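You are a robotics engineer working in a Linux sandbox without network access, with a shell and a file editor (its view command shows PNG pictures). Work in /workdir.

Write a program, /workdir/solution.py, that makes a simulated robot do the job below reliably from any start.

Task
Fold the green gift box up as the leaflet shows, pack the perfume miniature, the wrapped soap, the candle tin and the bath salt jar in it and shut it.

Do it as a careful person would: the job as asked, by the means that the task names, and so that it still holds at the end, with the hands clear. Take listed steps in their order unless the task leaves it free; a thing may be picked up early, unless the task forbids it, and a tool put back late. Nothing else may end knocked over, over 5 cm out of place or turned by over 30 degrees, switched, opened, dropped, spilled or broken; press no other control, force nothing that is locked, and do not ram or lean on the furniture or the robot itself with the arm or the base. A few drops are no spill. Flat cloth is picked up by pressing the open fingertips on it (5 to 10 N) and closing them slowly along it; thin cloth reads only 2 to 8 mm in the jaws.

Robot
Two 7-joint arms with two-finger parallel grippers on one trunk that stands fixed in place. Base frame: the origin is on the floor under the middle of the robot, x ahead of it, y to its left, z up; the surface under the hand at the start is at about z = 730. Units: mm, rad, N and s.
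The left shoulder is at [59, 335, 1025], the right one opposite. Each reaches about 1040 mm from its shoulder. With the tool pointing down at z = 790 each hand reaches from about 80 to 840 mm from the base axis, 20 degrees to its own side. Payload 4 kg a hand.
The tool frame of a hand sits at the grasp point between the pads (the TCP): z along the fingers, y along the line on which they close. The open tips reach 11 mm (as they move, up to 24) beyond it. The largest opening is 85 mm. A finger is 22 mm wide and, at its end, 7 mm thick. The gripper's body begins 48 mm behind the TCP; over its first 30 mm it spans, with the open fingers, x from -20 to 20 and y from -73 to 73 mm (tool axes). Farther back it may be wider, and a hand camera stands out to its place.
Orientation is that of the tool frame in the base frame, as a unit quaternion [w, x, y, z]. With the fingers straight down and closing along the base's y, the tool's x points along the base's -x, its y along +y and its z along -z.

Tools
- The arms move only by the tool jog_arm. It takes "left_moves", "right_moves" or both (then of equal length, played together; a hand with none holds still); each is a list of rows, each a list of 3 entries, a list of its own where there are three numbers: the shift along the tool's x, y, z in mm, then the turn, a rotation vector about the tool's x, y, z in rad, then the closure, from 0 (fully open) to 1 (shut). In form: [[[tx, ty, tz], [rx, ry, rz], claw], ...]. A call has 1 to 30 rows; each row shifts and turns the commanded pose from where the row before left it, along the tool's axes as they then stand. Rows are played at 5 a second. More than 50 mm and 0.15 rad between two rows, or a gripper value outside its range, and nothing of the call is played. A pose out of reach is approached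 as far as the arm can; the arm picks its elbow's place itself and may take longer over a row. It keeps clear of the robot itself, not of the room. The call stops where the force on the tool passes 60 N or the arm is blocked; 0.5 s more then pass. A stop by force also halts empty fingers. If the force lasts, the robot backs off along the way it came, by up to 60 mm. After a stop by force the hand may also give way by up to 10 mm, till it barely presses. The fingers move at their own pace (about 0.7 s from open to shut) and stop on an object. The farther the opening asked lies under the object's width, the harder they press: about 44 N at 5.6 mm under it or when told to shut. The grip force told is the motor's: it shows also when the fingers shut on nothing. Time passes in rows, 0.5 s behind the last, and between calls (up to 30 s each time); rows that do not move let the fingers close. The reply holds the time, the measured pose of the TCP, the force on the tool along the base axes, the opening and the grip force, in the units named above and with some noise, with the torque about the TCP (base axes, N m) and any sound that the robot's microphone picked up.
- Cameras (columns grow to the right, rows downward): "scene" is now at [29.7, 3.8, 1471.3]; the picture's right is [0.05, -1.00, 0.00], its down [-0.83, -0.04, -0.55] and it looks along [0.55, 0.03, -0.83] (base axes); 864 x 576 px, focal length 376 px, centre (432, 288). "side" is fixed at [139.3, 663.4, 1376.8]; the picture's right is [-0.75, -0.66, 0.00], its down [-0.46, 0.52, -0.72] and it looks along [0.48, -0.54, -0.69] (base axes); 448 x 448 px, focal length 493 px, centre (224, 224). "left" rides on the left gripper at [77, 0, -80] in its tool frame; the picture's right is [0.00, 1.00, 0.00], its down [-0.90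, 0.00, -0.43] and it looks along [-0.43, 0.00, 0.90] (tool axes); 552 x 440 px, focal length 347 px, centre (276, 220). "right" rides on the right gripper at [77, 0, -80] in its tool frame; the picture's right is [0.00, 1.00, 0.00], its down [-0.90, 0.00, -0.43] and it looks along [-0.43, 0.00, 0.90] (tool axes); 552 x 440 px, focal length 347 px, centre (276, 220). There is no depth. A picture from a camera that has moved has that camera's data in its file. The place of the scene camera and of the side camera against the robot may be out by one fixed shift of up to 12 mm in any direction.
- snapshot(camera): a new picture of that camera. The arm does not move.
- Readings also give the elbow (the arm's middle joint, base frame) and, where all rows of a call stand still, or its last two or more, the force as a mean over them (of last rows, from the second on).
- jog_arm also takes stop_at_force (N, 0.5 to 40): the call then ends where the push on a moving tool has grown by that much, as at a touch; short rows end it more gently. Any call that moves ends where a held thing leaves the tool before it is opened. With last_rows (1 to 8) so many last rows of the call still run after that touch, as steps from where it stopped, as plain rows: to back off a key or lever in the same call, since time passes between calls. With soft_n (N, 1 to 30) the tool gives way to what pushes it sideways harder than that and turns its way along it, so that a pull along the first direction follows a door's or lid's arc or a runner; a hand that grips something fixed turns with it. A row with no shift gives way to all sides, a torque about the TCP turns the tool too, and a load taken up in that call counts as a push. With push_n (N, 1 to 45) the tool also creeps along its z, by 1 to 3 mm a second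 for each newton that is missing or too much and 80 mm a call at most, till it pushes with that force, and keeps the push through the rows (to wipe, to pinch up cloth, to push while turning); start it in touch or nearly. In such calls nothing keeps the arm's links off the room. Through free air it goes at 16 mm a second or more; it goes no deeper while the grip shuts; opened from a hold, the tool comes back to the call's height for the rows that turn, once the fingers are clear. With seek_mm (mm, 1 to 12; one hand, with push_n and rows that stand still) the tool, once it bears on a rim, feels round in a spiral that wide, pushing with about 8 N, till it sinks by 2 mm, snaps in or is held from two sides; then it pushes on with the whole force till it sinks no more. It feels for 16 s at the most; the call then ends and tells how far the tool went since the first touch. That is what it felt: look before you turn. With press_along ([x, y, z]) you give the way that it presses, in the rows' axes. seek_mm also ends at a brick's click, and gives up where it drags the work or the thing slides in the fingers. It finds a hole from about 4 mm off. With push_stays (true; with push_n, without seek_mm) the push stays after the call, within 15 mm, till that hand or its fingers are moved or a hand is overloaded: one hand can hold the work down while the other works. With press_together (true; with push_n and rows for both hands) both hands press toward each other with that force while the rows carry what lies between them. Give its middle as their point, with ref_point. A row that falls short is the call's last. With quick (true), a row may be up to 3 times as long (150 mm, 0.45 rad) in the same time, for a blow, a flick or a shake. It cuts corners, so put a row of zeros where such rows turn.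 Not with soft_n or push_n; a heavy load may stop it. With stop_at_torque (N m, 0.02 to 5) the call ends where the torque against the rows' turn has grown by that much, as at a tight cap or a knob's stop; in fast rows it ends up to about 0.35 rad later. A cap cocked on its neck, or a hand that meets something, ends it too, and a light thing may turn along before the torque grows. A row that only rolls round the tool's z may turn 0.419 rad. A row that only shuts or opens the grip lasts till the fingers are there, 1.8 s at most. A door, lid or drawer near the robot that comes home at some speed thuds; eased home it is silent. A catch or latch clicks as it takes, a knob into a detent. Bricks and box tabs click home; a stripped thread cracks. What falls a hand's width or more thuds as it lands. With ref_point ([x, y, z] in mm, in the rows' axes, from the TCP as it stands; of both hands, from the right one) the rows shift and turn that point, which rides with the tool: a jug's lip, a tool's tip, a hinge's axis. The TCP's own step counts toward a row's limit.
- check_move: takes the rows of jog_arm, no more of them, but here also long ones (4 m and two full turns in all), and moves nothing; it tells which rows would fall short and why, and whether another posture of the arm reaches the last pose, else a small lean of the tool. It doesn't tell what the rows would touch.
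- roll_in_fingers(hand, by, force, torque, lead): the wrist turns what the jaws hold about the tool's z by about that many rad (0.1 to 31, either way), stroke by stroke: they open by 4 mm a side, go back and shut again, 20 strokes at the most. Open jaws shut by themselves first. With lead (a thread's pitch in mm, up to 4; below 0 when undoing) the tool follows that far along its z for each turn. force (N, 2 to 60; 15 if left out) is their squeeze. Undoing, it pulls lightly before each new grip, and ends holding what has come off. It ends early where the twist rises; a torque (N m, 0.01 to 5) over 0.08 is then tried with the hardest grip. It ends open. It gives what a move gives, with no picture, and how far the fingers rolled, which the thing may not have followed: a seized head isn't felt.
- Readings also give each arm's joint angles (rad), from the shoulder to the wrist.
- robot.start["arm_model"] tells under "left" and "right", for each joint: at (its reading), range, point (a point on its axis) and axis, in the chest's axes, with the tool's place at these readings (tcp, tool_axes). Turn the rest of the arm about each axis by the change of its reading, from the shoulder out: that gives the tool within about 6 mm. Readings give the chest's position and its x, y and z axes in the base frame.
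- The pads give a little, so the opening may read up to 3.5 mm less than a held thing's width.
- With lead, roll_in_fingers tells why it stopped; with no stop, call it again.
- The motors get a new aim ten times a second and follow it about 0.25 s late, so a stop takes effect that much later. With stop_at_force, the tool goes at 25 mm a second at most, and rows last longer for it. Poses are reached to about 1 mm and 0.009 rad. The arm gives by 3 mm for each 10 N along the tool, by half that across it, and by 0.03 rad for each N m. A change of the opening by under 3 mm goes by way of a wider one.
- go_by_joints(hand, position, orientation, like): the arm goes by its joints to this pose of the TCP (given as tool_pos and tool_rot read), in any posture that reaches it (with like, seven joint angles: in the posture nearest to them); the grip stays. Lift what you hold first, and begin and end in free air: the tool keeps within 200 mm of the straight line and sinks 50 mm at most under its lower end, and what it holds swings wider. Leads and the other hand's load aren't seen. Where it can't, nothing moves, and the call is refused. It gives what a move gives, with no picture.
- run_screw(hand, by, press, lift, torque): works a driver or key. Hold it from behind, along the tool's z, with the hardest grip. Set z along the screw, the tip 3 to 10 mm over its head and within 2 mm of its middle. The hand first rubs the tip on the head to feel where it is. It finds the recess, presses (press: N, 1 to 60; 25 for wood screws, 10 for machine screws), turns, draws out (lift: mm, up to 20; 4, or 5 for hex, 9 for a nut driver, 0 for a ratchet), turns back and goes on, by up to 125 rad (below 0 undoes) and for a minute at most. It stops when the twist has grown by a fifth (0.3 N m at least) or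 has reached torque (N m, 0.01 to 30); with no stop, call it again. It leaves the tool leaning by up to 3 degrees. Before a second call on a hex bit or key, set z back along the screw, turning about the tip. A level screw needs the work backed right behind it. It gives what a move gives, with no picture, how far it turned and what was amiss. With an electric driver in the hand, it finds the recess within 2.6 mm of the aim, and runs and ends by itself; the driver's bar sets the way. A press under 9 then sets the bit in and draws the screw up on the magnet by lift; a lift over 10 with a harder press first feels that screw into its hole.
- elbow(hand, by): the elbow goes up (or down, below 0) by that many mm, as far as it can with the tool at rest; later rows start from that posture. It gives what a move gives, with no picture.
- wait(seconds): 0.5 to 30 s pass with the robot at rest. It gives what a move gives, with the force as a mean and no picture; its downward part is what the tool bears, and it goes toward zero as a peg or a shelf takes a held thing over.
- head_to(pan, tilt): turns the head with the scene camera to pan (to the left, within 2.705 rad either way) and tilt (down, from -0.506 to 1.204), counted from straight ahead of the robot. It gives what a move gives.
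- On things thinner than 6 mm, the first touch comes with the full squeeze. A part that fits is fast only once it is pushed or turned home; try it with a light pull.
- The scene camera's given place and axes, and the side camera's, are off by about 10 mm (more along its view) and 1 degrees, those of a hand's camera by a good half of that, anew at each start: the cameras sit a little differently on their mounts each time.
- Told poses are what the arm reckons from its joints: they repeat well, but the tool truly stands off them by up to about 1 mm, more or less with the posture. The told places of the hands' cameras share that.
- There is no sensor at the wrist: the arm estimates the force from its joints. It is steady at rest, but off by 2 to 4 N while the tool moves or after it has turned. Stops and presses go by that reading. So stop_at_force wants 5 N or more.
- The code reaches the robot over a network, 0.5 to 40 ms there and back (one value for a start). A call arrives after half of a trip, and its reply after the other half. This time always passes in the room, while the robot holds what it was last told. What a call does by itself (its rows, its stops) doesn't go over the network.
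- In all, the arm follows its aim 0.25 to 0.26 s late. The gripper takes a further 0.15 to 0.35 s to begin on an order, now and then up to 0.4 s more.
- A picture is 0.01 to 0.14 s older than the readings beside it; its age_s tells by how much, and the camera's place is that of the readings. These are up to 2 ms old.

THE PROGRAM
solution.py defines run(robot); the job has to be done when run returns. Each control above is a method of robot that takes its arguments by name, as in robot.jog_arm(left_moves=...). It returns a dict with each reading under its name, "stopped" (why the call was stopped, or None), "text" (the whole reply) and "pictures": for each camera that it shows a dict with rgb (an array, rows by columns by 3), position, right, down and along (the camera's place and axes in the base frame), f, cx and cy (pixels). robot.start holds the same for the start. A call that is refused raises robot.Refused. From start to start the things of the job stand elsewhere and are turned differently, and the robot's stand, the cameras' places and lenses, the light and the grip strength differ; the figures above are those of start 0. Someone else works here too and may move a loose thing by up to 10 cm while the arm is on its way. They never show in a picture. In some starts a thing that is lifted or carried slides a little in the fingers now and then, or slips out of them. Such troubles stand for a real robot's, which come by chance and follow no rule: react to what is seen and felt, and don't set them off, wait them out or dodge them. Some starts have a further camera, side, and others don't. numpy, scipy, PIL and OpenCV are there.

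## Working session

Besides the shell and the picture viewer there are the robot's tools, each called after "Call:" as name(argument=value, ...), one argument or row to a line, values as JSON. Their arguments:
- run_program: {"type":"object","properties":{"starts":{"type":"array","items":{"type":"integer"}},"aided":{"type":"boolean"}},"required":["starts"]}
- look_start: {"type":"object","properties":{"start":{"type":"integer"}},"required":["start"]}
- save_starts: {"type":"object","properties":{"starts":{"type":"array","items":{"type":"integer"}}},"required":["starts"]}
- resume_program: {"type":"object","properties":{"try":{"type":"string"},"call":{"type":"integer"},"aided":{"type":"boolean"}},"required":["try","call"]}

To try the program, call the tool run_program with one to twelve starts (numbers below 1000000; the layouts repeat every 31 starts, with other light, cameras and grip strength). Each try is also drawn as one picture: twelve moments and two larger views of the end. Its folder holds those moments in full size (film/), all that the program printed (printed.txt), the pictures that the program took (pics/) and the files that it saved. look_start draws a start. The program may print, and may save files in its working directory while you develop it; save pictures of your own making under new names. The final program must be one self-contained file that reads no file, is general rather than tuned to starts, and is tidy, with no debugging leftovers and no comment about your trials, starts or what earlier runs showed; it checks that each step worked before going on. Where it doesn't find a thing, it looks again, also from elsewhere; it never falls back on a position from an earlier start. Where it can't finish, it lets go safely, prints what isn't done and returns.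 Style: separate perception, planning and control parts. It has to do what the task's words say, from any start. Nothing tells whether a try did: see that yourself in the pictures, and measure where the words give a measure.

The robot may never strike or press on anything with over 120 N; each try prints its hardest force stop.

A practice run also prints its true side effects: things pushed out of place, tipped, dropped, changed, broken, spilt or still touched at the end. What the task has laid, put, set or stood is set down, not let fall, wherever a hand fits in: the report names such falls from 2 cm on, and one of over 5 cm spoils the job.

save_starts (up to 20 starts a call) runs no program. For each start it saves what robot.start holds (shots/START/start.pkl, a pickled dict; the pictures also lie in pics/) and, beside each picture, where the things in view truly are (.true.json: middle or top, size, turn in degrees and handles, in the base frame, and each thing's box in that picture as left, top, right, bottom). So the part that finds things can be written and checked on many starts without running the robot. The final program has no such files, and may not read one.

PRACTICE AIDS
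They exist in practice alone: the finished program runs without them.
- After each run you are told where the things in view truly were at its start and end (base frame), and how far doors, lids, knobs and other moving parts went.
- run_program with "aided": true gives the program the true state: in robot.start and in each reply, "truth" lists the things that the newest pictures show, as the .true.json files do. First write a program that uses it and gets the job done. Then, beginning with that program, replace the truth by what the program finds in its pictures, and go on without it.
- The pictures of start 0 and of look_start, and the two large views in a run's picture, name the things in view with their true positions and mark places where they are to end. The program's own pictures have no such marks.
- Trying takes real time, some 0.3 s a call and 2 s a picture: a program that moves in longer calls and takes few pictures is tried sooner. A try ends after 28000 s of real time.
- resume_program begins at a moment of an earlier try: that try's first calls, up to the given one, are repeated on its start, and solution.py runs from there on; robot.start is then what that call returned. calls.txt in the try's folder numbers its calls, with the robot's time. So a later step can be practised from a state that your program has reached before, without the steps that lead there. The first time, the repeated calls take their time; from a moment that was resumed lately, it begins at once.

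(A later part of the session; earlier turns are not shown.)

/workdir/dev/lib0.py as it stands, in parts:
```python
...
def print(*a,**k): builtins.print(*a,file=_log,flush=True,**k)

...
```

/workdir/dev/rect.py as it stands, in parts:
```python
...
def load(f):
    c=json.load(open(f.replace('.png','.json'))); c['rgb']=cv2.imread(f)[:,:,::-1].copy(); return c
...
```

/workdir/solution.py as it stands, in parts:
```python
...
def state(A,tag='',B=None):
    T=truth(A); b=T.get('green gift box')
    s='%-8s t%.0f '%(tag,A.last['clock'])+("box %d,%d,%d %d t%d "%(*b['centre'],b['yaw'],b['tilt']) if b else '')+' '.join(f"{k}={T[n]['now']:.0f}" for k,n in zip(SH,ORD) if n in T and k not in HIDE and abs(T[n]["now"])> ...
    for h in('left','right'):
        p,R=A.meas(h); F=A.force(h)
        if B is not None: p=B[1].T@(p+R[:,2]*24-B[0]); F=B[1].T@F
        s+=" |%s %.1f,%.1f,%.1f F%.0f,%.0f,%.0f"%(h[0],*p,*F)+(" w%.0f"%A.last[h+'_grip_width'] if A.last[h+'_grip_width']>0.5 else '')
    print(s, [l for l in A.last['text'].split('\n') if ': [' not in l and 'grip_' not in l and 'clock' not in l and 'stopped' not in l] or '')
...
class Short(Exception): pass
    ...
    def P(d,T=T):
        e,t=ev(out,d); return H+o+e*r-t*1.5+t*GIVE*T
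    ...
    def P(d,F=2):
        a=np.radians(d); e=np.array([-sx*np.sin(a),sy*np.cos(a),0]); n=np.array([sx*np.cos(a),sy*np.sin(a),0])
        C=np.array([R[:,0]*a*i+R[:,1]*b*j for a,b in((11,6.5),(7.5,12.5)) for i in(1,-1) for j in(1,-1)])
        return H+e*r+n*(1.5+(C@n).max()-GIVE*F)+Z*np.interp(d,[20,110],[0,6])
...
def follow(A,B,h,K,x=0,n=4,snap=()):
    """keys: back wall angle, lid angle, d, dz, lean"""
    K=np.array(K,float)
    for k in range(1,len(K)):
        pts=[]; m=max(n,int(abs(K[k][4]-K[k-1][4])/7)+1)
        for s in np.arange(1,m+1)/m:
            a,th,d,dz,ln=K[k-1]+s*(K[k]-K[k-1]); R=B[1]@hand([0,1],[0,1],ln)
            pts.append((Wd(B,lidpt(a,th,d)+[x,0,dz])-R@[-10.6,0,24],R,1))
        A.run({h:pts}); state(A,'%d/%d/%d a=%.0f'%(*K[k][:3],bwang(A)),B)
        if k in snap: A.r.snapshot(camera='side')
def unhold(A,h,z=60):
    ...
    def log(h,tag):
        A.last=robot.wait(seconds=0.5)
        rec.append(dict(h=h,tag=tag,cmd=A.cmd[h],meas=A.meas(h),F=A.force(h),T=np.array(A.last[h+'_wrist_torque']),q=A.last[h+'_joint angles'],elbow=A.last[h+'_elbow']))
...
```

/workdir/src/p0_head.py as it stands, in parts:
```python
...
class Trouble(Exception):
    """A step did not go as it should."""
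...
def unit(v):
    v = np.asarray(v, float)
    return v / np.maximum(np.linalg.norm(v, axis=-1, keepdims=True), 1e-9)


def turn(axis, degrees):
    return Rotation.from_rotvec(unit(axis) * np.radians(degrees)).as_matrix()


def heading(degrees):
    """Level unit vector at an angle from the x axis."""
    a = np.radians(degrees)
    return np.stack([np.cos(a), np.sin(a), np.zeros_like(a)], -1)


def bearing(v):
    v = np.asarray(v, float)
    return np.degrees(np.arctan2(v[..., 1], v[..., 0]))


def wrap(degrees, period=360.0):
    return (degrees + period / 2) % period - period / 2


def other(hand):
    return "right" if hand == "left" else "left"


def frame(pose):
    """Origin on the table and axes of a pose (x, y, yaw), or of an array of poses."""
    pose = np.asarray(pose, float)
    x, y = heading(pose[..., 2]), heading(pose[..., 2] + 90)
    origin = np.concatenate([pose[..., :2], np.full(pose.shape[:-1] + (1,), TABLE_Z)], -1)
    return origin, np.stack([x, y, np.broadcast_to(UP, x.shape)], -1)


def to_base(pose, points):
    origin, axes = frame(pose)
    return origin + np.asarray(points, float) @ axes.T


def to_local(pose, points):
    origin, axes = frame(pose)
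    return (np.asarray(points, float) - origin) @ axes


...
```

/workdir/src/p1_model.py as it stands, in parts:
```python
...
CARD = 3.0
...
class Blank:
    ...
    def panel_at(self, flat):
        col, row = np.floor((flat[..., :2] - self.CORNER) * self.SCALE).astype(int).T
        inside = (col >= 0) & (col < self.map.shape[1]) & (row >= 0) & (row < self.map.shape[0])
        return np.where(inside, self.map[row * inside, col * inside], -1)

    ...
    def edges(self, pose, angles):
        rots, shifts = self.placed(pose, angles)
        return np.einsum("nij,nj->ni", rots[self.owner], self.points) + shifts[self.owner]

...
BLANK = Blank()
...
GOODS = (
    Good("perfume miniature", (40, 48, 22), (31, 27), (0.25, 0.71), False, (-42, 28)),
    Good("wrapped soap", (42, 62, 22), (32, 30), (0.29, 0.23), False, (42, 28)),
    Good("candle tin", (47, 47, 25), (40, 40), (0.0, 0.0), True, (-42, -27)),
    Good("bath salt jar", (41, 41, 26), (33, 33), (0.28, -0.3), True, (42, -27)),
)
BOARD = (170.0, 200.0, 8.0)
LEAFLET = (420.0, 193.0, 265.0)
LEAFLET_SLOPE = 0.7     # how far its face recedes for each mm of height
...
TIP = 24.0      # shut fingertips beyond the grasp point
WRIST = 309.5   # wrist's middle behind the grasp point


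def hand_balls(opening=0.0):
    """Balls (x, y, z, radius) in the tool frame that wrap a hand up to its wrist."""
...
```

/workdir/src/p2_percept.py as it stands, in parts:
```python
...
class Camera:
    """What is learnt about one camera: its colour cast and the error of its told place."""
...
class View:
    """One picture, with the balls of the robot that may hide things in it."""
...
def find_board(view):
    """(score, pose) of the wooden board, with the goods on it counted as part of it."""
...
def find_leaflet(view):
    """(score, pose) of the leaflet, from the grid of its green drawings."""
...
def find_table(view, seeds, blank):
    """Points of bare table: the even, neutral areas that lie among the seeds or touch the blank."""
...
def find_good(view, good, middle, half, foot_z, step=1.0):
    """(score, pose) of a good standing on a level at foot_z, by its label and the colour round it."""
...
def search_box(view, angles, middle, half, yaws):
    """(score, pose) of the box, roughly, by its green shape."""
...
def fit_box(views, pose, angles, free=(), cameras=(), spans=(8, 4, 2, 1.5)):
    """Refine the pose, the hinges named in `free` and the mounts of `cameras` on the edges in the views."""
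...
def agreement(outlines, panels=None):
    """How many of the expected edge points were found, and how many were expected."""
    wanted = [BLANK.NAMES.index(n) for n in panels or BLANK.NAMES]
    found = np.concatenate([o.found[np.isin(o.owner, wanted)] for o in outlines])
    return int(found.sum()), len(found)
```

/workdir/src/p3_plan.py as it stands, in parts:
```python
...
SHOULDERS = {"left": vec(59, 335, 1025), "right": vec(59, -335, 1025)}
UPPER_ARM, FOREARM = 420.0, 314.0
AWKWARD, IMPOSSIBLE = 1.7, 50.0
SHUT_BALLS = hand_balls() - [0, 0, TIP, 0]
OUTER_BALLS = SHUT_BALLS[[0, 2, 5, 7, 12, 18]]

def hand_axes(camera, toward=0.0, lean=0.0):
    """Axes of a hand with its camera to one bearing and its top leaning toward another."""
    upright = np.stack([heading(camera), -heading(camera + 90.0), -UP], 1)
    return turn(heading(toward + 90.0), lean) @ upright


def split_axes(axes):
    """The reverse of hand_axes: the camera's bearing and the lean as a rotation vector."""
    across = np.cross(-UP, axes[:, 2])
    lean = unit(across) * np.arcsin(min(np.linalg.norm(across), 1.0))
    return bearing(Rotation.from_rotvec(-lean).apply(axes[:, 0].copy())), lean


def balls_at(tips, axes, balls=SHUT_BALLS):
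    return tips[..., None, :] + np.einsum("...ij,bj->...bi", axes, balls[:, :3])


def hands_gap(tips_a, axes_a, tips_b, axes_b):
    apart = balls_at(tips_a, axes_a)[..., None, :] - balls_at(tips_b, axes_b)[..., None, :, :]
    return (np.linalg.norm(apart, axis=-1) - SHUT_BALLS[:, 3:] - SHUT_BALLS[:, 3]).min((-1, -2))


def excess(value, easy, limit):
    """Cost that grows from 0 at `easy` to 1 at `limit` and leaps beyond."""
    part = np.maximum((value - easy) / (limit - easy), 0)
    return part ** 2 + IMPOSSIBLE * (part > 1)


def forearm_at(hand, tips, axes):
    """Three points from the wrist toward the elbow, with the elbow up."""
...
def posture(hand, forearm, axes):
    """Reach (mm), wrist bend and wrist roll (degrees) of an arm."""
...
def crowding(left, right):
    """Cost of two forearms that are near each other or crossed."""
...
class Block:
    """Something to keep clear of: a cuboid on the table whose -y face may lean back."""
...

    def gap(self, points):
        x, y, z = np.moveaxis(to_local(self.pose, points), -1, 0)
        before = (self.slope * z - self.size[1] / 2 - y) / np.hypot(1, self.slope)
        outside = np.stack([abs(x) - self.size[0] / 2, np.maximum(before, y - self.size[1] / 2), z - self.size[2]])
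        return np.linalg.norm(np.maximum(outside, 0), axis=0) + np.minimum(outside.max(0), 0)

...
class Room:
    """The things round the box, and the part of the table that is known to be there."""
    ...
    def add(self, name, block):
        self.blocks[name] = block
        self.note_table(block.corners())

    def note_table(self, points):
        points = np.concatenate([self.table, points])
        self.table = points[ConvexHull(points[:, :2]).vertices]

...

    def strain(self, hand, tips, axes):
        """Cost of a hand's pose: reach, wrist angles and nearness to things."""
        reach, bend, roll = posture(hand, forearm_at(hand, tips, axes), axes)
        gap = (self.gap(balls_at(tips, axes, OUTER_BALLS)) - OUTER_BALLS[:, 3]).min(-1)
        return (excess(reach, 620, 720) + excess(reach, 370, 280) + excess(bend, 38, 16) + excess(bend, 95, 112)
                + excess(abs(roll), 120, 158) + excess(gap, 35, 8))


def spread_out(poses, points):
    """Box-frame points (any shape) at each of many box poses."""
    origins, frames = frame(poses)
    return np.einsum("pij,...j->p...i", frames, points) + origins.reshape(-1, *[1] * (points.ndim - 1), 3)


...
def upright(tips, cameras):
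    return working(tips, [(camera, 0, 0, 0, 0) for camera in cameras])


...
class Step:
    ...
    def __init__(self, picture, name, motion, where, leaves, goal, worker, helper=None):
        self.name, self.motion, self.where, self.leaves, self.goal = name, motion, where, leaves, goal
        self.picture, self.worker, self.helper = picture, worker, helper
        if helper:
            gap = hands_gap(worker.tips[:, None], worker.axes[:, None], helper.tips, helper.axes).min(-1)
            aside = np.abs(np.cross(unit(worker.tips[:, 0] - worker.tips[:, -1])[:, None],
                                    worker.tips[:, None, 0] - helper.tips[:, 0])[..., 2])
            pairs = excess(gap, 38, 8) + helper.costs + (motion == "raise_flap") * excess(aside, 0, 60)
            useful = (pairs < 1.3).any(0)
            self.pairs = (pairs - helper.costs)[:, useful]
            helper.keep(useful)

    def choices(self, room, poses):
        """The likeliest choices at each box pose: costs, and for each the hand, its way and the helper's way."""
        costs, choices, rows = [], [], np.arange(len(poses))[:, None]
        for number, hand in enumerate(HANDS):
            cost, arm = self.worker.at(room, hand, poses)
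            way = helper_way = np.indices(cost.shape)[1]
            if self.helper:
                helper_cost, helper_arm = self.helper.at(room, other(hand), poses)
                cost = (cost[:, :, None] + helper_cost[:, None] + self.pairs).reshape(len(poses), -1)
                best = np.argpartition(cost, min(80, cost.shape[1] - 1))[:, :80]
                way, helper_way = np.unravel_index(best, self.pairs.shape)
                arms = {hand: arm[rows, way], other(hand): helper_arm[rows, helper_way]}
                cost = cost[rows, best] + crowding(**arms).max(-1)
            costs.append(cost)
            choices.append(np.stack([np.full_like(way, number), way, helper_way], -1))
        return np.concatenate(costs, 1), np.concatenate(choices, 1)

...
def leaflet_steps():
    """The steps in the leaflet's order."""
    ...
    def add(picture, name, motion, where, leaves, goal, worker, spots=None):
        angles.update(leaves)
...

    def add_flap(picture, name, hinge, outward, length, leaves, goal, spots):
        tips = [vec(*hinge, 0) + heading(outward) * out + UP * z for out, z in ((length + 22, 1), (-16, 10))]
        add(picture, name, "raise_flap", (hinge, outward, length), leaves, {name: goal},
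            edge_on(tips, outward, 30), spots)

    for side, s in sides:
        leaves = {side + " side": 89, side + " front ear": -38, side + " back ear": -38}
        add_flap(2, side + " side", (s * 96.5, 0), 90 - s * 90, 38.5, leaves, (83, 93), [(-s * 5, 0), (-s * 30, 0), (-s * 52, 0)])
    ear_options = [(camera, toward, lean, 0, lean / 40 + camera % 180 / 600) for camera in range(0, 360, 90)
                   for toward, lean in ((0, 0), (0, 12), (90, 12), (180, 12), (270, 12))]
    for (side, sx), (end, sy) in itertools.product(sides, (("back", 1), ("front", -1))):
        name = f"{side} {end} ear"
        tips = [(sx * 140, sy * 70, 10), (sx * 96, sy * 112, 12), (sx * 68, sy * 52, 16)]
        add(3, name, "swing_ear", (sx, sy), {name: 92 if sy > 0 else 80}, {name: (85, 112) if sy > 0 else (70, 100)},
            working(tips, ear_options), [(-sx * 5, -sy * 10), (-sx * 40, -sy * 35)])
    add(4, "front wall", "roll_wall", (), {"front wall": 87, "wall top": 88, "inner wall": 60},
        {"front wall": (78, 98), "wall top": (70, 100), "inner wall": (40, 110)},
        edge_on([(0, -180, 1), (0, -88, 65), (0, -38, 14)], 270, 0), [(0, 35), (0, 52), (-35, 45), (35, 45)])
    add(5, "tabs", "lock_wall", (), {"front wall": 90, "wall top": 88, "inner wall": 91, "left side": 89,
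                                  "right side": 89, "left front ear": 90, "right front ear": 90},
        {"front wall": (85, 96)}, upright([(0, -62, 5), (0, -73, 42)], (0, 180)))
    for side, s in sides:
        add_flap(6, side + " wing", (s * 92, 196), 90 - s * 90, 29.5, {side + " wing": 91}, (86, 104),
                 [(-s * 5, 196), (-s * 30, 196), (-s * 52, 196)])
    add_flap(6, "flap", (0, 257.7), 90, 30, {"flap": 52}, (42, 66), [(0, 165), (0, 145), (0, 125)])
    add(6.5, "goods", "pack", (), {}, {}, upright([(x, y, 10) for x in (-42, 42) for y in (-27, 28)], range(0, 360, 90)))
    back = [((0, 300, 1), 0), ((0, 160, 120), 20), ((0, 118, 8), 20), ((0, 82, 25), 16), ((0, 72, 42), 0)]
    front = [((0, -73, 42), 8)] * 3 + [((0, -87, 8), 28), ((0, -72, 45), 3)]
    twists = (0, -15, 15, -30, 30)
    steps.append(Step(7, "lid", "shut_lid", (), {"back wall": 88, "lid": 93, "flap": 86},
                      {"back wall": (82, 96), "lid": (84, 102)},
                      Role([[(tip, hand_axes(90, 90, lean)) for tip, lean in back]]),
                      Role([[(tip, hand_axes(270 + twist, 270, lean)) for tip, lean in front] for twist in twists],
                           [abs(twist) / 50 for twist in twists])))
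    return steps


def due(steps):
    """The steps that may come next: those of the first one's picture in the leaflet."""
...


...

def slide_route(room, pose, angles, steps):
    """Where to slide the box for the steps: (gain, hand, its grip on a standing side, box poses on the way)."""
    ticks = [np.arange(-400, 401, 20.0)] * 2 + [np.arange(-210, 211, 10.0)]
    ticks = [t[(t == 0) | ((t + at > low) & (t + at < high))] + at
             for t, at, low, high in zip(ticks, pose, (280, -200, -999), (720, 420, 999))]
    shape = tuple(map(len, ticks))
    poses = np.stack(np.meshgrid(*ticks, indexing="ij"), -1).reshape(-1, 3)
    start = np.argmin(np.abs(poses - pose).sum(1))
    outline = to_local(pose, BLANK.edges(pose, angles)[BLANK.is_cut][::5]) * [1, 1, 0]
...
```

View /workdir/v/m2.png

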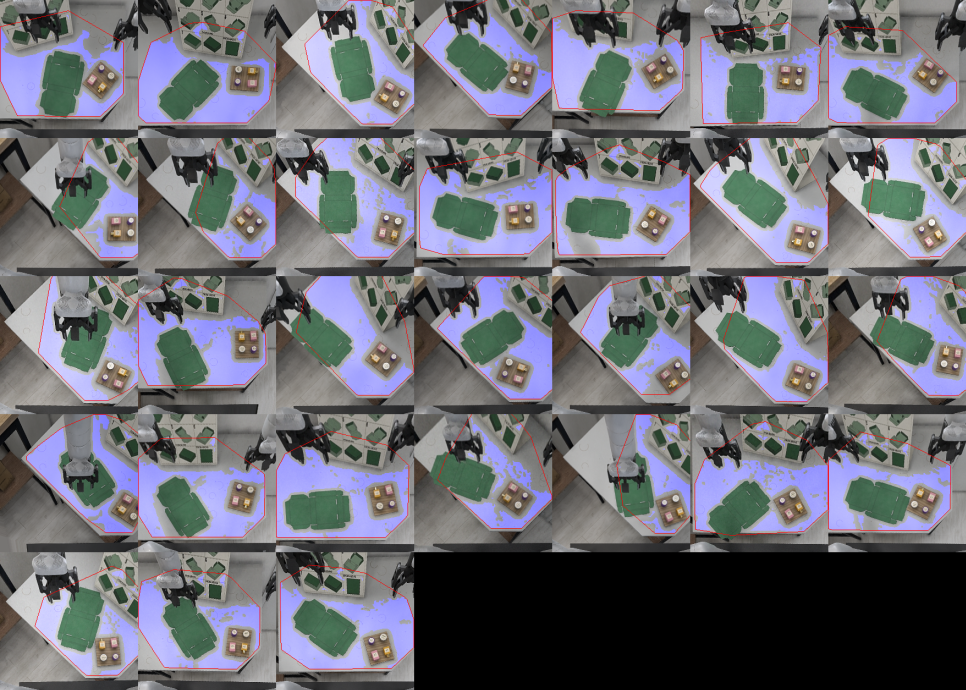

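```bash
cd /workdir; cut -c1-190 runs/041*/log.txt; python3 - <<'E'
import pickle
D=pickle.load(open('runs/042_start1/rec.pkl','rb')); print(D['start']['text'][-900:]); print(D['start'].keys()); print(D['start']['left_tool_rot']); 
for k,v in D['truth'].items(): print(k,{a:b for a,b in v.items() if a not in('box','name')})
E
```

```text
4/12/138 a=6 t439 box 402,171,731 -76 t0 Rbe=94 WT=88 Lid=10 Fl=75 |l 0.3,264.3,44.1 F-1,10,3 |r 8.9,-20.0,8.2 F1,-1,32 
9/28/139 a=10 t440 box 402,171,731 -76 t0 Rbe=94 WT=88 Lid=27 Fl=56 |l 0.0,240.9,92.5 F-0,8,4 |r 8.9,-20.1,8.2 F0,-1,32 
12/46/140 a=10 t442 box 402,171,731 -76 t0 Rbe=94 WT=88 Lid=49 Fl=52 |l -0.1,200.4,127.3 F-4,3,0 |r 8.9,-20.1,8.2 F0,-1,32 
0/15/143 a=-0 t446 box 402,171,731 -76 t0 Rbe=94 WT=88 Lid=15 Fl=83 |l 0.7,265.1,16.2 F-2,5,2 |r 8.9,-20.1,8.2 F1,0,33 
8/38/143 a=9 t447 box 402,171,731 -76 t0 Rbe=94 WT=88 Lid=36 Fl=52 |l 0.9,226.0,85.8 F-4,2,2 |r 8.9,-20.1,8.2 F0,0,33 
10/62/121 a=13 t449 box 402,171,731 -76 t0 Rbe=94 WT=88 Lid=58 Fl=51 |l 0.3,162.6,119.2 F-2,3,-1 |r 8.9,-20.1,8.2 F0,0,33 
9/83/105 a=12 t450 box 402,171,731 -76 t0 Rbe=94 WT=88 Lid=81 Fl=51 |l 0.5,122.3,108.3 F-1,3,1 |r 8.8,-20.0,8.2 F0,0,32 
3/89/50 a=7 t451 box 402,171,731 -76 t0 Rbe=94 WT=88 Lid=83 Fl=51 |l 0.2,126.5,49.8 F-2,4,1 |r 8.8,-20.0,8.2 F1,0,33 
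0/88/10 a=6 t453 box 402,171,731 -76 t0 Lbe=97 Rbe=94 WT=88 Lid=85 |l -0.1,126.9,7.7 F-2,2,1 |r 8.8,-20.1,8.2 F0,-0,32 
in a=6 c116.0,8.8 t454 box 402,171,731 -76 t0 Lbe=97 Rbe=94 WT=88 Lid=86 |l 0.2,126.0,5.3 F-2,7,3 |r 8.8,-20.1,8.2 F1,-0,32 
16 a=19 c114.1,18.5 t455 box 402,171,731 -76 t0 Lbe=97 Rbe=94 WT=88 Lid=73 |l 0.0,124.1,15.0 F-1,6,-2 |r 8.8,-20.2,8.2 F0,-0,32 
36 a=37 c107.8,30.4 t456 box 402,172,731 -76 t0 Lbe=97 Rbe=94 WT=88 Lid=61 |l -0.3,117.8,26.9 F-3,6,-1 |r 8.7,-20.3,8.2 F0,-0,32 
46 a=44 c103.9,34.9 t457 box 402,172,731 -76 t0 Lbe=97 Rbe=94 WT=88 Lid=60 |l -0.5,113.9,31.4 F-2,5,-1 |r 8.7,-20.3,8.2 F-0,-0,33 
off a=21 c160.9,12.1 t461 box 402,172,731 -76 t0 Rbe=94 WT=88 Lid=47 |l 0.7,170.9,8.5 F-2,1,1 |r 8.7,-20.3,8.3 F0,-2,33 
stage1 a=21 t464 box 401,171,732 -76 t0 WT=88 Lid=47 Fl=51 |l 0.6,172.0,7.9 F-2,-0,2 |r 8.5,-20.2,61.0 F-0,1,-1 
stop     t468 box 402,171,731 -76 t0 Lbe=97 Rbe=94 WT=88 Lid=48 |l 0.6,172.0,8.0 F-2,2,0 |r 9.7,-86.6,8.8 F-0,-1,-1 
re a=29 c110.2,9.1 t469 box 401,172,732 -76 t0 Lbe=97 Rbe=94 WT=88 Lid=68 |l -0.2,120.4,6.2 F-2,1,2 |r 9.6,-86.8,8.8 F-0,-1,-1 
46 a=40 c100.7,20.6 t470 box 399,171,734 -76 t2 Lbe=97 Rbe=94 WT=88 Lid=57 |l -0.4,110.9,17.8 F-1,6,2 |r 9.0,-89.7,8.5 F-1,-4,0 
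70 a=65 c88.2,27.1 t472 box 398,171,733 -76 t1 Lbe=97 Rbe=94 WT=88 Lid=47 |l 0.3,98.4,24.3 F-2,6,-1 |r 9.0,-90.1,8.6 F0,-4,0 
98 a=91 c72.9,28.1 t473 box 396,171,731 -76 t0 Lbe=97 Rbe=96 WT=88 Lid=47 Fl=51 |l -0.1,83.1,25.4 F-2,11,1 |r 8.9,-92.0,8.5 F-1,-8,2 
off a=50 c121.2,23.1 t479 box 402,172,731 -76 t0 Lbe=97 Rbe=94 WT=88 Lid=46 |l 0.7,131.4,20.2 F-3,1,1 |r 9.5,-86.3,9.0 F-2,-0,-1 
48/50/17 a=50 t480 box 402,172,731 -76 t0 Lbe=97 Rbe=94 WT=88 Lid=46 Fl=51 |l 0.2,111.9,43.5 F-1,2,0 |r 10.2,-87.6,8.9 F-0,0,-1 
66/54/17 a=66 t482 box 401,171,732 -76 t0 Lbe=97 Rbe=94 WT=88 Lid=47 Fl=51 |l 0.2,96.3,48.8 F-2,3,0 |r 10.3,-88.1,8.8 F-0,-2,-1 
84/60/17 a=84 t483 box 401,171,731 -76 t0 Lbe=97 Rbe=94 WT=88 Lid=56 Fl=51 |l 0.5,78.9,47.8 F-1,3,0 |r 10.2,-88.0,8.8 F-1,-2,-0 
92/66/17 a=91 t484 box 401,171,731 -76 t0 Lbe=97 Rbe=94 WT=88 Lid=63 Fl=51 |l 0.4,71.9,44.9 F-2,2,4 |r 10.3,-88.0,8.9 F-1,-2,-0 
92/72/17 a=91 t486 box 401,171,731 -76 t0 Lbe=97 Rbe=94 WT=88 Lid=73 Fl=51 |l 0.3,70.6,42.3 F-2,2,5 |r 10.3,-88.0,8.9 F-1,-2,-1 
pin a=91 t487 box 401,171,731 -76 t0 Lbe=97 Rbe=94 WT=88 Lid=75 Fl=51 |l 0.6,70.6,41.4 F-6,2,24 |r 10.3,-87.9,9.0 F-0,-1,-0 
t1 a=87  t491 box 401,171,731 -76 t0 Lbe=97 Rbe=94 WT=88 Lid=77 Fl=73 |l 0.7,74.2,41.7 F-4,4,23 |r -0.5,-86.2,44.3 F0,-4,-1 
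t2 a=86  t492 box 401,170,731 -76 t0 Lbe=97 Rbe=94 WT=88 Lid=76 Fl=97 |l 0.7,75.2,42.1 F-4,7,22 |r -0.4,-73.5,43.8 F-1,-5,-0 
roll a=86 t493 box 401,170,731 -76 t0 Lbe=95 Rbe=94 WT=88 Lid=77 Fl=98 |l 0.9,75.5,43.1 F-5,8,28 |r -0.4,-73.5,43.6 F-1,-4,0 
roll a=86 t495 box 401,170,731 -76 t0 Lbe=89 Rbe=89 WT=88 Lid=87 Fl=96 |l 1.2,74.6,42.3 F-3,7,29 |r -0.0,-75.2,42.9 F-1,-5,-0 
wipe a=88 t496 box 401,170,731 -76 t0 Lbe=90 Rbe=90 WT=88 Lid=92 Fl=87 |l 1.4,72.4,40.3 F-4,5,27 |r 19.3,-71.1,45.7 F-1,0,-0 
wipe a=88 t497 box 401,170,731 -76 t0 Lbe=90 Rbe=90 WT=88 Lid=92 Fl=87 |l 1.5,72.2,40.3 F-3,5,27 |r -20.2,-71.2,44.6 F-0,1,-0 
wipe a=88 t499 box 401,170,731 -76 t0 Lbe=91 Rbe=90 WT=88 Lid=93 Fl=87 |l 1.6,71.9,40.3 F-4,4,26 |r -0.3,-71.1,45.6 F-0,0,1 
out a=88 t500 box 400,169,731 -76 t0 Lbe=91 Rbe=90 WT=88 Lid=93 Fl=87 |l 1.8,71.8,40.2 F-3,4,26 |r -0.3,-49.9,79.9 F-2,0,-0 
press a=88 t503 box 400,169,731 -76 t0 Lbe=91 Rbe=90 WT=88 Lid=94 Fl=86 |l 1.8,71.7,40.1 F-4,4,24 |r -0.9,-50.1,35.2 F0,-0,6 
held a=88 t508 box 400,169,731 -76 t0 Lbe=90 Rbe=90 WT=88 Lid=95 Fl=85 |l 1.9,71.9,40.1 F-3,4,25 |r -0.9,-49.7,35.2 F0,1,6 
unpin a=88 t510 box 400,169,731 -76 t0 Rbe=89 WT=88 Lid=95 Fl=84 |l 2.3,72.0,120.8 F-3,1,-0 |r -1.0,-49.5,35.3 F1,-0,5 
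off a=88 t512 box 400,169,731 -76 t0 Rbe=89 WT=88 Lid=95 Fl=84 |l 2.1,72.1,119.9 F-2,0,-0 |r -2.1,-48.7,36.9 F-1,2,0 
off a=88 t513 box 400,169,731 -76 t0 Rbe=89 WT=88 Lid=95 Fl=84 |l 2.1,72.1,120.0 F-3,1,-0 |r -2.0,-49.0,47.2 F0,0,-1 
off a=88 t515 box 400,169,731 -76 t0 Rbe=89 WT=88 Lid=95 Fl=84 |l 2.1,72.1,120.0 F-3,1,0 |r -2.1,-50.5,57.1 F1,0,-0 
off a=88 t517 box 400,169,731 -76 t0 Lbe=89 Rbe=89 WT=88 Lid=95 Fl=84 |l 2.0,72.1,119.9 F-3,0,0 |r -1.6,-169.8,86.8 F0,1,-0 
wait a=88 t527 box 400,169,731 -76 t0 Lbe=89 Rbe=89 WT=88 Lid=95 Fl=84 |l 2.1,72.1,119.9 F-2,0,0 |r -1.6,-170.0,86.8 F-1,0,-1 
wait a=88 t538 box 400,169,731 -76 t0 Lbe=89 Rbe=89 WT=88 Lid=95 Fl=84 |l 2.1,72.1,119.9 F-3,1,-1 |r -1.6,-170.0,86.8 F-0,2,-0 
clock: 0.0
left_tool_pos: [482.7, 249.5, 1070.4]
left_tool_rot: [0.0, 0.0, 1.0, 0.0]
left_force: [0.0, 0.0, 0.0]
left_wrist_torque: [0.0, 0.0, 0.0]
left_grip_width: 85.1
left_grip_force: 0.1
left_joint angles: [-0.234, 0.349, -0.607, 1.421, 0.199, 1.433, 2.768]
left_elbow: [195.1, 369.0, 1421.0]
right_tool_pos: [573.4, -256.2, 969.5]
right_tool_rot: [0.001, 0.001, 1.0, 0.001]
right_force: [0.0, 0.0, 0.0]
right_wrist_torque: [0.0, 0.0, 0.0]
right_grip_width: 85.1
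right_grip_force: 0.1
right_joint angles: [-0.37, 0.761, -1.011, 1.33, 0.637, 1.384, 2.519]
right_elbow: [324.1, -440.9, 1333.0]
chest position: [-0.1, 0.0, 1024.6]
chest axes: [[1.0, 0.0004, 0.0], [-0.0004, 1.0, 0.0], [0.0, 0.0, 1.0]]
head pan, tilt: [0.194, 1.0]
dict_keys(['stopped', 'text', 'clock', 'left_tool_pos', 'left_tool_rot', 'left_force', 'left_wrist_torque', 'left_grip_width', 'left_grip_force', 'left_joint angles', 'left_elbow', 'right_tool_pos', 'right_tool_rot', 'right_force', 'right_wrist_torque', 'right_grip_width', 'right_grip_force', 'right_joint angles', 'right_elbow', 'chest position', 'chest axes', 'head pan, tilt', 'truth', 'arm_model'])
[0.0, 0.0, 1.0, 0.0]
green gift box {'centre': [487.0, 192.0, 731.0], 'size': [193.0, 153.0, 3.0], 'yaw': 47.0, 'tilt': 0, 'foot_top_z': [730.0, 733.0]}
perfume miniature {'centre': [560.0, -215.0, 749.0], 'size': [40.0, 68.0, 22.0], 'yaw': 176.0, 'tilt': 0, 'foot_top_z': [738.0, 760.0]}
inside {'top': [486.0, 193.0, 733.0], 'size': [166.0, 116.0], 'yaw': 47.0}
wrapped soap {'centre': [477.0, -208.0, 749.0], 'size': [42.0, 62.0, 22.0], 'yaw': 180.0, 'tilt': 0, 'foot_top_z': [738.0, 760.0]}
candle tin {'centre': [568.0, -115.0, 750.0], 'size': [47.0, 47.0, 25.0], 'yaw': 176.0, 'tilt': 0, 'foot_top_z': [738.0, 763.0]}
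bath salt jar {'centre': [484.0, -109.0, 751.0], 'size': [41.0, 41.0, 26.0], 'yaw': 176.0, 'tilt': 0, 'foot_top_z': [738.0, 764.0]}
lid flap {'centre': [289.0, 378.0, 731.0], 'handles': [[284.0, 383.0, 731.0]], 'moves': 'turns', 'axis': [0.69, 0.73, 0.0], 'pivot': [300.0, 368.0, 731.0], 'now': 0.0, 'shut_open': [90.0, 0.0]}
right lid wing {'centre': [423.0, 398.0, 731.0], 'handles': [[422.0, 410.0, 731.0]], 'moves': 'turns', 'axis': [0.73, -0.69, 0.0], 'pivot': [415.0, 386.0, 731.0], 'now': 0.0, 'shut_open': [90.0, 0.0]}
lid {'centre': [352.0, 319.0, 731.0], 'moves': 'turns', 'axis': [0.69, 0.73, 0.0], 'pivot': [404.0, 270.0, 731.0], 'now': 0.0, 'shut_open': [90.0, 0.0]}
right back ear {'centre': [497.0, 341.0, 731.0], 'handles': [[483.0, 349.0, 731.0]], 'moves': 'turns', 'axis': [0.69, 0.73, 0.0], 'pivot': [514.0, 327.0, 731.0], 'now': 0.0, 'shut_open': [90.0, 0.0]}
back wall {'centre': [418.0, 257.0, 731.0], 'moves': 'turns', 'axis': [0.69, 0.73, 0.0], 'pivot': [431.0, 244.0, 731.0], 'now': -0.0, 'shut_open': [90.0, 0.0]}
left lid wing {'centre': [277.0, 244.0, 731.0], 'handles': [[266.0, 244.0, 731.0]], 'moves': 'turns', 'axis': [-0.73, 0.69, 0.0], 'pivot': [289.0, 252.0, 731.0], 'now': 0.0, 'shut_open': [90.0, 0.0]}
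left back ear {'centre': [339.0, 173.0, 731.0], 'handles': [[333.0, 189.0, 731.0]], 'moves': 'turns', 'axis': [0.69, 0.73, 0.0], 'pivot': [354.0, 157.0, 731.0], 'now': 0.0, 'shut_open': [90.0, 0.0]}
right side {'centre': [567.0, 276.0, 731.0], 'moves': 'turns', 'axis': [0.73, -0.69, 0.0], 'pivot': [553.0, 262.0, 731.0], 'now': 0.0, 'shut_open': [90.0, 0.0]}
goods board {'centre': [522.0, -164.0, 734.0], 'size': [170.0, 200.0, 8.0], 'yaw': 176.0, 'tilt': 0, 'foot_top_z': [730.0, 738.0]}
left side {'centre': [408.0, 108.0, 731.0], 'moves': 'turns', 'axis': [-0.73, 0.69, 0.0], 'pivot': [421.0, 121.0, 731.0], 'now': 0.0, 'shut_open': [90.0, 0.0]}
```

```bash
cd /workdir; cat > src/p4_control.py <<'E'
# ======================================================================================
# Control
# ======================================================================================

JOINT_GIVE = vec(1.0, 1.0, 1.0, 1.0, 1.6, 1.6, 1.6) * 1e-6     # rad per N mm
HAND_GIVE = vec(0.22, 0.22, 0.32)                               # mm per N along the tool's axes
MOST_GIVE = 25.0
FULL_OPENING = 85.0
PAD = vec(*[(x, y, 0) for x in (-10.6, 10.6) for y in (-6.5, 6.5)])
FINGERS = np.concatenate([PAD, [(x, y, -6) for x in (-7.5, 7.5) for y in (-12.5, 12.5)]])


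def tip_retreat(opening):
    """How far the fingertips draw back as they open."""
    return 56.7 - np.sqrt(57.0 ** 2 - (opening / 2 - 6) ** 2)


class Arms:
    """Both arms: what they were told, what they report and how they give under load."""

    def __init__(self, robot):
        self.robot, self.reply, self.model = robot, robot.start, robot.start["arm_model"]
        self.aims = {hand: self.pose(hand) for hand in HANDS}
        self.openings = dict.fromkeys(HANDS, FULL_OPENING)
        self.clicks = 0

    def take(self, reply):
        self.reply = reply
        self.clicks += reply["text"].count("click")

    def pose(self, hand):
        axes = Rotation.from_quat(np.roll(self.reply[hand + "_tool_rot"], -1)).as_matrix()
        return vec(*self.reply[hand + "_tool_pos"]) + axes[:, 2] * TIP, axes

    def width(self, hand):
        return self.reply[hand + "_grip_width"]

    def balls(self):
        """Balls (x, y, z, radius) that wrap both arms."""
        balls = []
        for hand in HANDS:
            (tip, axes), elbow = self.pose(hand), vec(*self.reply[hand + "_elbow"])
            own = hand_balls(self.width(hand))
            balls.append(np.c_[tip + (own[:, :3] - UP * TIP) @ axes.T, own[:, 3]])
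            for end, radius in ((tip - axes[:, 2] * (TIP + WRIST), 55), (SHOULDERS[hand], 68)):
                balls.append(np.c_[np.linspace(elbow, end, 8), np.full(8, radius)])
        return np.concatenate(balls)

    def give(self, hand):
        """The matrix that takes a force at the fingertips to how far they yield."""
        model, (tip, axes) = self.model[hand], self.pose(hand)
        rot, shift = np.transpose(self.reply["chest axes"]), vec(*self.reply["chest position"])
        levers = []
        for point, axis, at, now in zip(model["point"], model["axis"], model["at"], self.reply[hand + "_joint angles"]):
            levers.append(np.cross(rot @ unit(axis), tip - rot @ point - shift))
            step = turn(axis, np.degrees(now - at))
            rot, shift = rot @ step, shift + rot @ (point - step @ point)
        return np.transpose(levers) * JOINT_GIVE @ levers + axes * HAND_GIVE @ axes.T

    def lag(self, hand):
        """How far the fingertips stay short of their aim."""
        return self.aims[hand][0] - self.pose(hand)[0]

    def rows(self, paths, pace):
        """The jog rows that lead the hands together through their poses, `pace` mm a row at most."""
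        rows = {hand: [] for hand in paths}
        for index in range(max(map(len, paths.values()))):
            legs, count = {}, 1
            for hand, path in paths.items():
                (tip, axes), (new_tip, new_axes) = self.aims[hand], path[min(index, len(path) - 1)]
                spin = Rotation.from_matrix(axes.T @ new_axes).as_rotvec()
                count = max(count, np.linalg.norm(new_tip - tip) / pace, np.linalg.norm(spin) / 0.14)
                legs[hand], self.aims[hand] = (tip, axes, new_tip - tip, spin), (new_tip, new_axes)
            count = int(np.ceil(count - 1e-6))
            for hand, (tip, axes, shift, spin) in legs.items():
                step = Rotation.from_rotvec(spin / count).as_matrix()
                for _ in range(count):
                    move = axes.T @ shift / count - (step[:, 2] - UP) * TIP
                    rows[hand].append([move.tolist(), (spin / count).tolist(), 1 - self.openings[hand] / FULL_OPENING])
                    axes = axes @ step
        return rows

    def play(self, paths, pace=45.0):
        rows = self.rows(paths, pace)
        for first in range(0, len(next(iter(rows.values()))), 30):
            self.take(self.robot.jog_arm(**{hand + "_moves": rows[hand][first:first + 30] for hand in paths}))
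            fault = self.reply["stopped"] or ("out of reach" in self.reply["text"] and "a pose was out of reach")
            if fault:
                self.aims.update({hand: self.pose(hand) for hand in paths})
                raise Trouble(fault)

    def play_free(self, paths, pace=45.0):
        """Move through free air, and take up the small error with which the hands arrive."""
        self.play({hand: list(path) + [path[-1]] for hand, path in paths.items()}, pace)
        for hand in paths:
            if np.linalg.norm(self.lag(hand)) > 6:
                raise Trouble(f"the {hand} hand did not arrive")
            self.aims[hand] = self.pose(hand)[0], self.aims[hand][1]

    def grip(self, hand, opening):
        self.openings[hand] = float(np.clip(opening, 0, FULL_OPENING))
        self.play({hand: [self.aims[hand]]})

    def wait(self, seconds):
        self.take(self.robot.wait(seconds=seconds))

    def rise(self, height):
        """Take off any push, then lift both hands straight up to a height over the table."""
        poses = {hand: (self.pose(hand)[0], self.aims[hand][1]) for hand in HANDS}
        if max(np.linalg.norm(self.lag(hand)) for hand in HANDS) > 3:
            self.play({hand: [(tip + UP, axes)] for hand, (tip, axes) in poses.items()}, 8)
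        self.play({hand: [(tip + UP * max(TABLE_Z + height - tip[2], 0), axes)]
                   for hand, (tip, axes) in poses.items()}, 25)

    def reset(self, hand, tip, axes):
        """Go to a pose by the joints, into the plain elbow-up posture."""
        side = 1 if hand == "left" else -1
        swing = -side * np.radians(bearing(tip - SHOULDERS[hand]))
        roll = wrap(np.pi - side * np.radians(bearing(-axes[:, 0])) - swing, 2 * np.pi)
        self.take(self.robot.go_by_joints(
            hand=hand, position=(tip - axes[:, 2] * TIP).tolist(), like=[swing, 0.5, 0, 1.5, 0, 1.1, roll],
            orientation=np.roll(Rotation.from_matrix(axes).as_quat(), 1).tolist()))
        self.aims[hand] = self.pose(hand) if self.reply["stopped"] else (tip, axes)


class Finger:
    """One hand, addressed in the box frame."""

    def __init__(self, arms, hand, box):
        self.arms, self.hand, self.box = arms, hand, box

    def axes(self):
        return frame(self.box.pose)[1].T @ self.arms.aims[self.hand][1]

    def tip(self):
        return to_local(self.box.pose, self.arms.pose(self.hand)[0])

    def aim(self, tip, push=(0, 0, 0), axes=None):
        """The pose to ask for so that the tip, held back at `tip`, pushes with the force `push`."""
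        turned = frame(self.box.pose)[1]
        give = self.arms.give(self.hand) @ turned @ push
        give *= MOST_GIVE / max(np.linalg.norm(give), MOST_GIVE)
        return to_base(self.box.pose, tip) + give, turned @ (self.axes() if axes is None else axes)

    def touching(self, point, normal, axes=None, corners=FINGERS):
        """Where the tip is when the fingers touch, at `point`, a surface with that outward normal."""
        corners = corners @ (self.axes() if axes is None else axes).T
        heights = corners @ normal
        weights = np.exp((heights.min() - heights) / 1.2)
        corner = weights @ corners / weights.sum()
        return point - corner + normal * (corner @ normal - heights.min())

    def follow(self, aims, pace=45.0):
        self.arms.play({self.hand: aims}, pace)

    def move(self, tip, push=(0, 0, 0), pace=25.0):
        self.follow([self.aim(tip, push)], pace)

    def move_free(self, tip, pace=25.0):
        self.arms.play_free({self.hand: [self.aim(tip)]}, pace)

    def stand_off(self, out):
        """From a point on the table to the tip, when the pad stands there and faces against `out`."""
        pad = PAD @ self.axes().T
        return -out * (pad @ out).min() - UP * pad[:, 2].min()


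def swung(out, degrees):
    """The ways along a panel and toward which it turns, when it is folded up by an angle."""
    a = np.radians(degrees)
    return out * np.cos(a) + UP * np.sin(a), UP * np.cos(a) - out * np.sin(a)


def hold_down(finger, spot, force, brace=(0, 0, 0)):
    """Press on the card at a spot (x, y, height of its surface)."""
    tip = vec(*spot[:2], finger.touching(vec(*spot), UP)[2])
    finger.move(tip - UP, pace=4)
    finger.move(tip, brace - UP * force, pace=6)
    if abs(finger.tip()[2] - tip[2]) > 6:
        raise Trouble("the holding finger did not land on the card")


def find_edge(finger, edge, out, force):
    """Slide the pad over the table against a cut edge and push on it; returns where the tip then is."""
    tip = edge + finger.stand_off(out)
    finger.move_free(tip + out * 9 + UP * 7)
    finger.move(tip + out * 9, -UP * 3, pace=4)
    tip[2] = max(finger.tip()[2], tip[2] - 0.7)
    expected = tip @ out
    for _ in range(4):
        finger.move(tip, -out * force - UP * 2, pace=4)
        short = (finger.tip() - tip) @ out
        tip = tip + out * short
        if abs(tip @ out - expected) > 10:
            raise Trouble("the card's edge was not where it was seen")
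        if abs(short) < 1.2:
            break
    return tip


def lift_edge(finger, hinge, out, length, force, lead, eased, rows):
    """Push on a flat panel's cut edge, so that friction lifts it, and lead it up to 60 degrees."""
    pivot = find_edge(finger, hinge + out * length, out, force) - out * length + UP * 0.5
    aims = []
    for angle in np.linspace(0, 61, rows + 1)[1:]:
        along, ahead = swung(out, angle)
        aims.append(finger.aim(pivot + along * length + ahead * lead * np.interp(angle, [0, 14, 25], [0, 0.7, 1]),
                               -along * force * np.interp(angle, [0, 25, 65], [1, 1 - eased / 4, 1 - eased])))
    finger.follow(aims)


def crease(finger, hinge, out, length, angle, force, seconds):
    """Push a half-raised panel upright and on to `angle`, so that it stands when it has sprung back."""
    radius, stand_off = 0.7 * length, finger.stand_off(out)

    def pressing(degrees, push):
        along, ahead = swung(out, degrees)
        return finger.aim(finger.touching(hinge + UP * CARD / 2 + along * radius - ahead * CARD / 2, -ahead), ahead * push)
    clear = hinge + stand_off + out * (length + 6)
    finger.follow([finger.aim(clear + UP * max(finger.tip()[2] - 4, 5)), finger.aim(clear + UP * 5)], 12)
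    finger.follow([finger.aim(hinge + stand_off + out * length * np.cos(np.radians(d))
                              + UP * np.interp(d, [25, 90], [5, radius]), -out * 6) for d in np.linspace(25, 80, 8)]
                  + [pressing(d, np.interp(d, [80, angle - 15, angle], [4, min(force, 7), force]))
                     for d in np.linspace(84, angle, int((angle - 80) / 9) + 1)])
    finger.arms.wait(seconds)
    finger.follow([pressing(d, 0) for d in np.linspace(angle - 10, 70, 5)]
                  + [finger.aim(hinge + stand_off + out * 24 + UP * radius)])


def swing_ear(finger, sx, sy, angle, force, seconds):
    """Sweep an ear in round its upright hinge."""
    def pressing(degrees, push):
        a = np.radians(degrees)
        along, normal = vec(-sx * np.sin(a), sy * np.cos(a), 0), vec(sx * np.cos(a), sy * np.sin(a), 0)
        point = vec(96.5 * sx, 73.3 * sy, np.interp(degrees, [20, 110], [10, 16])) + along * 27
        return finger.aim(point + normal * (CARD / 2 - (FINGERS @ finger.axes().T @ normal).min()), -normal * push)
    finger.follow([pressing(-65, 0)] + [pressing(d, np.interp(d, [angle - 20, angle], [2, force]))
                                        for d in np.linspace(-65, angle, 19)], 15)
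    finger.arms.wait(seconds)
    finger.follow([pressing(d, 0) for d in np.linspace(angle - 15, 55, 7)])


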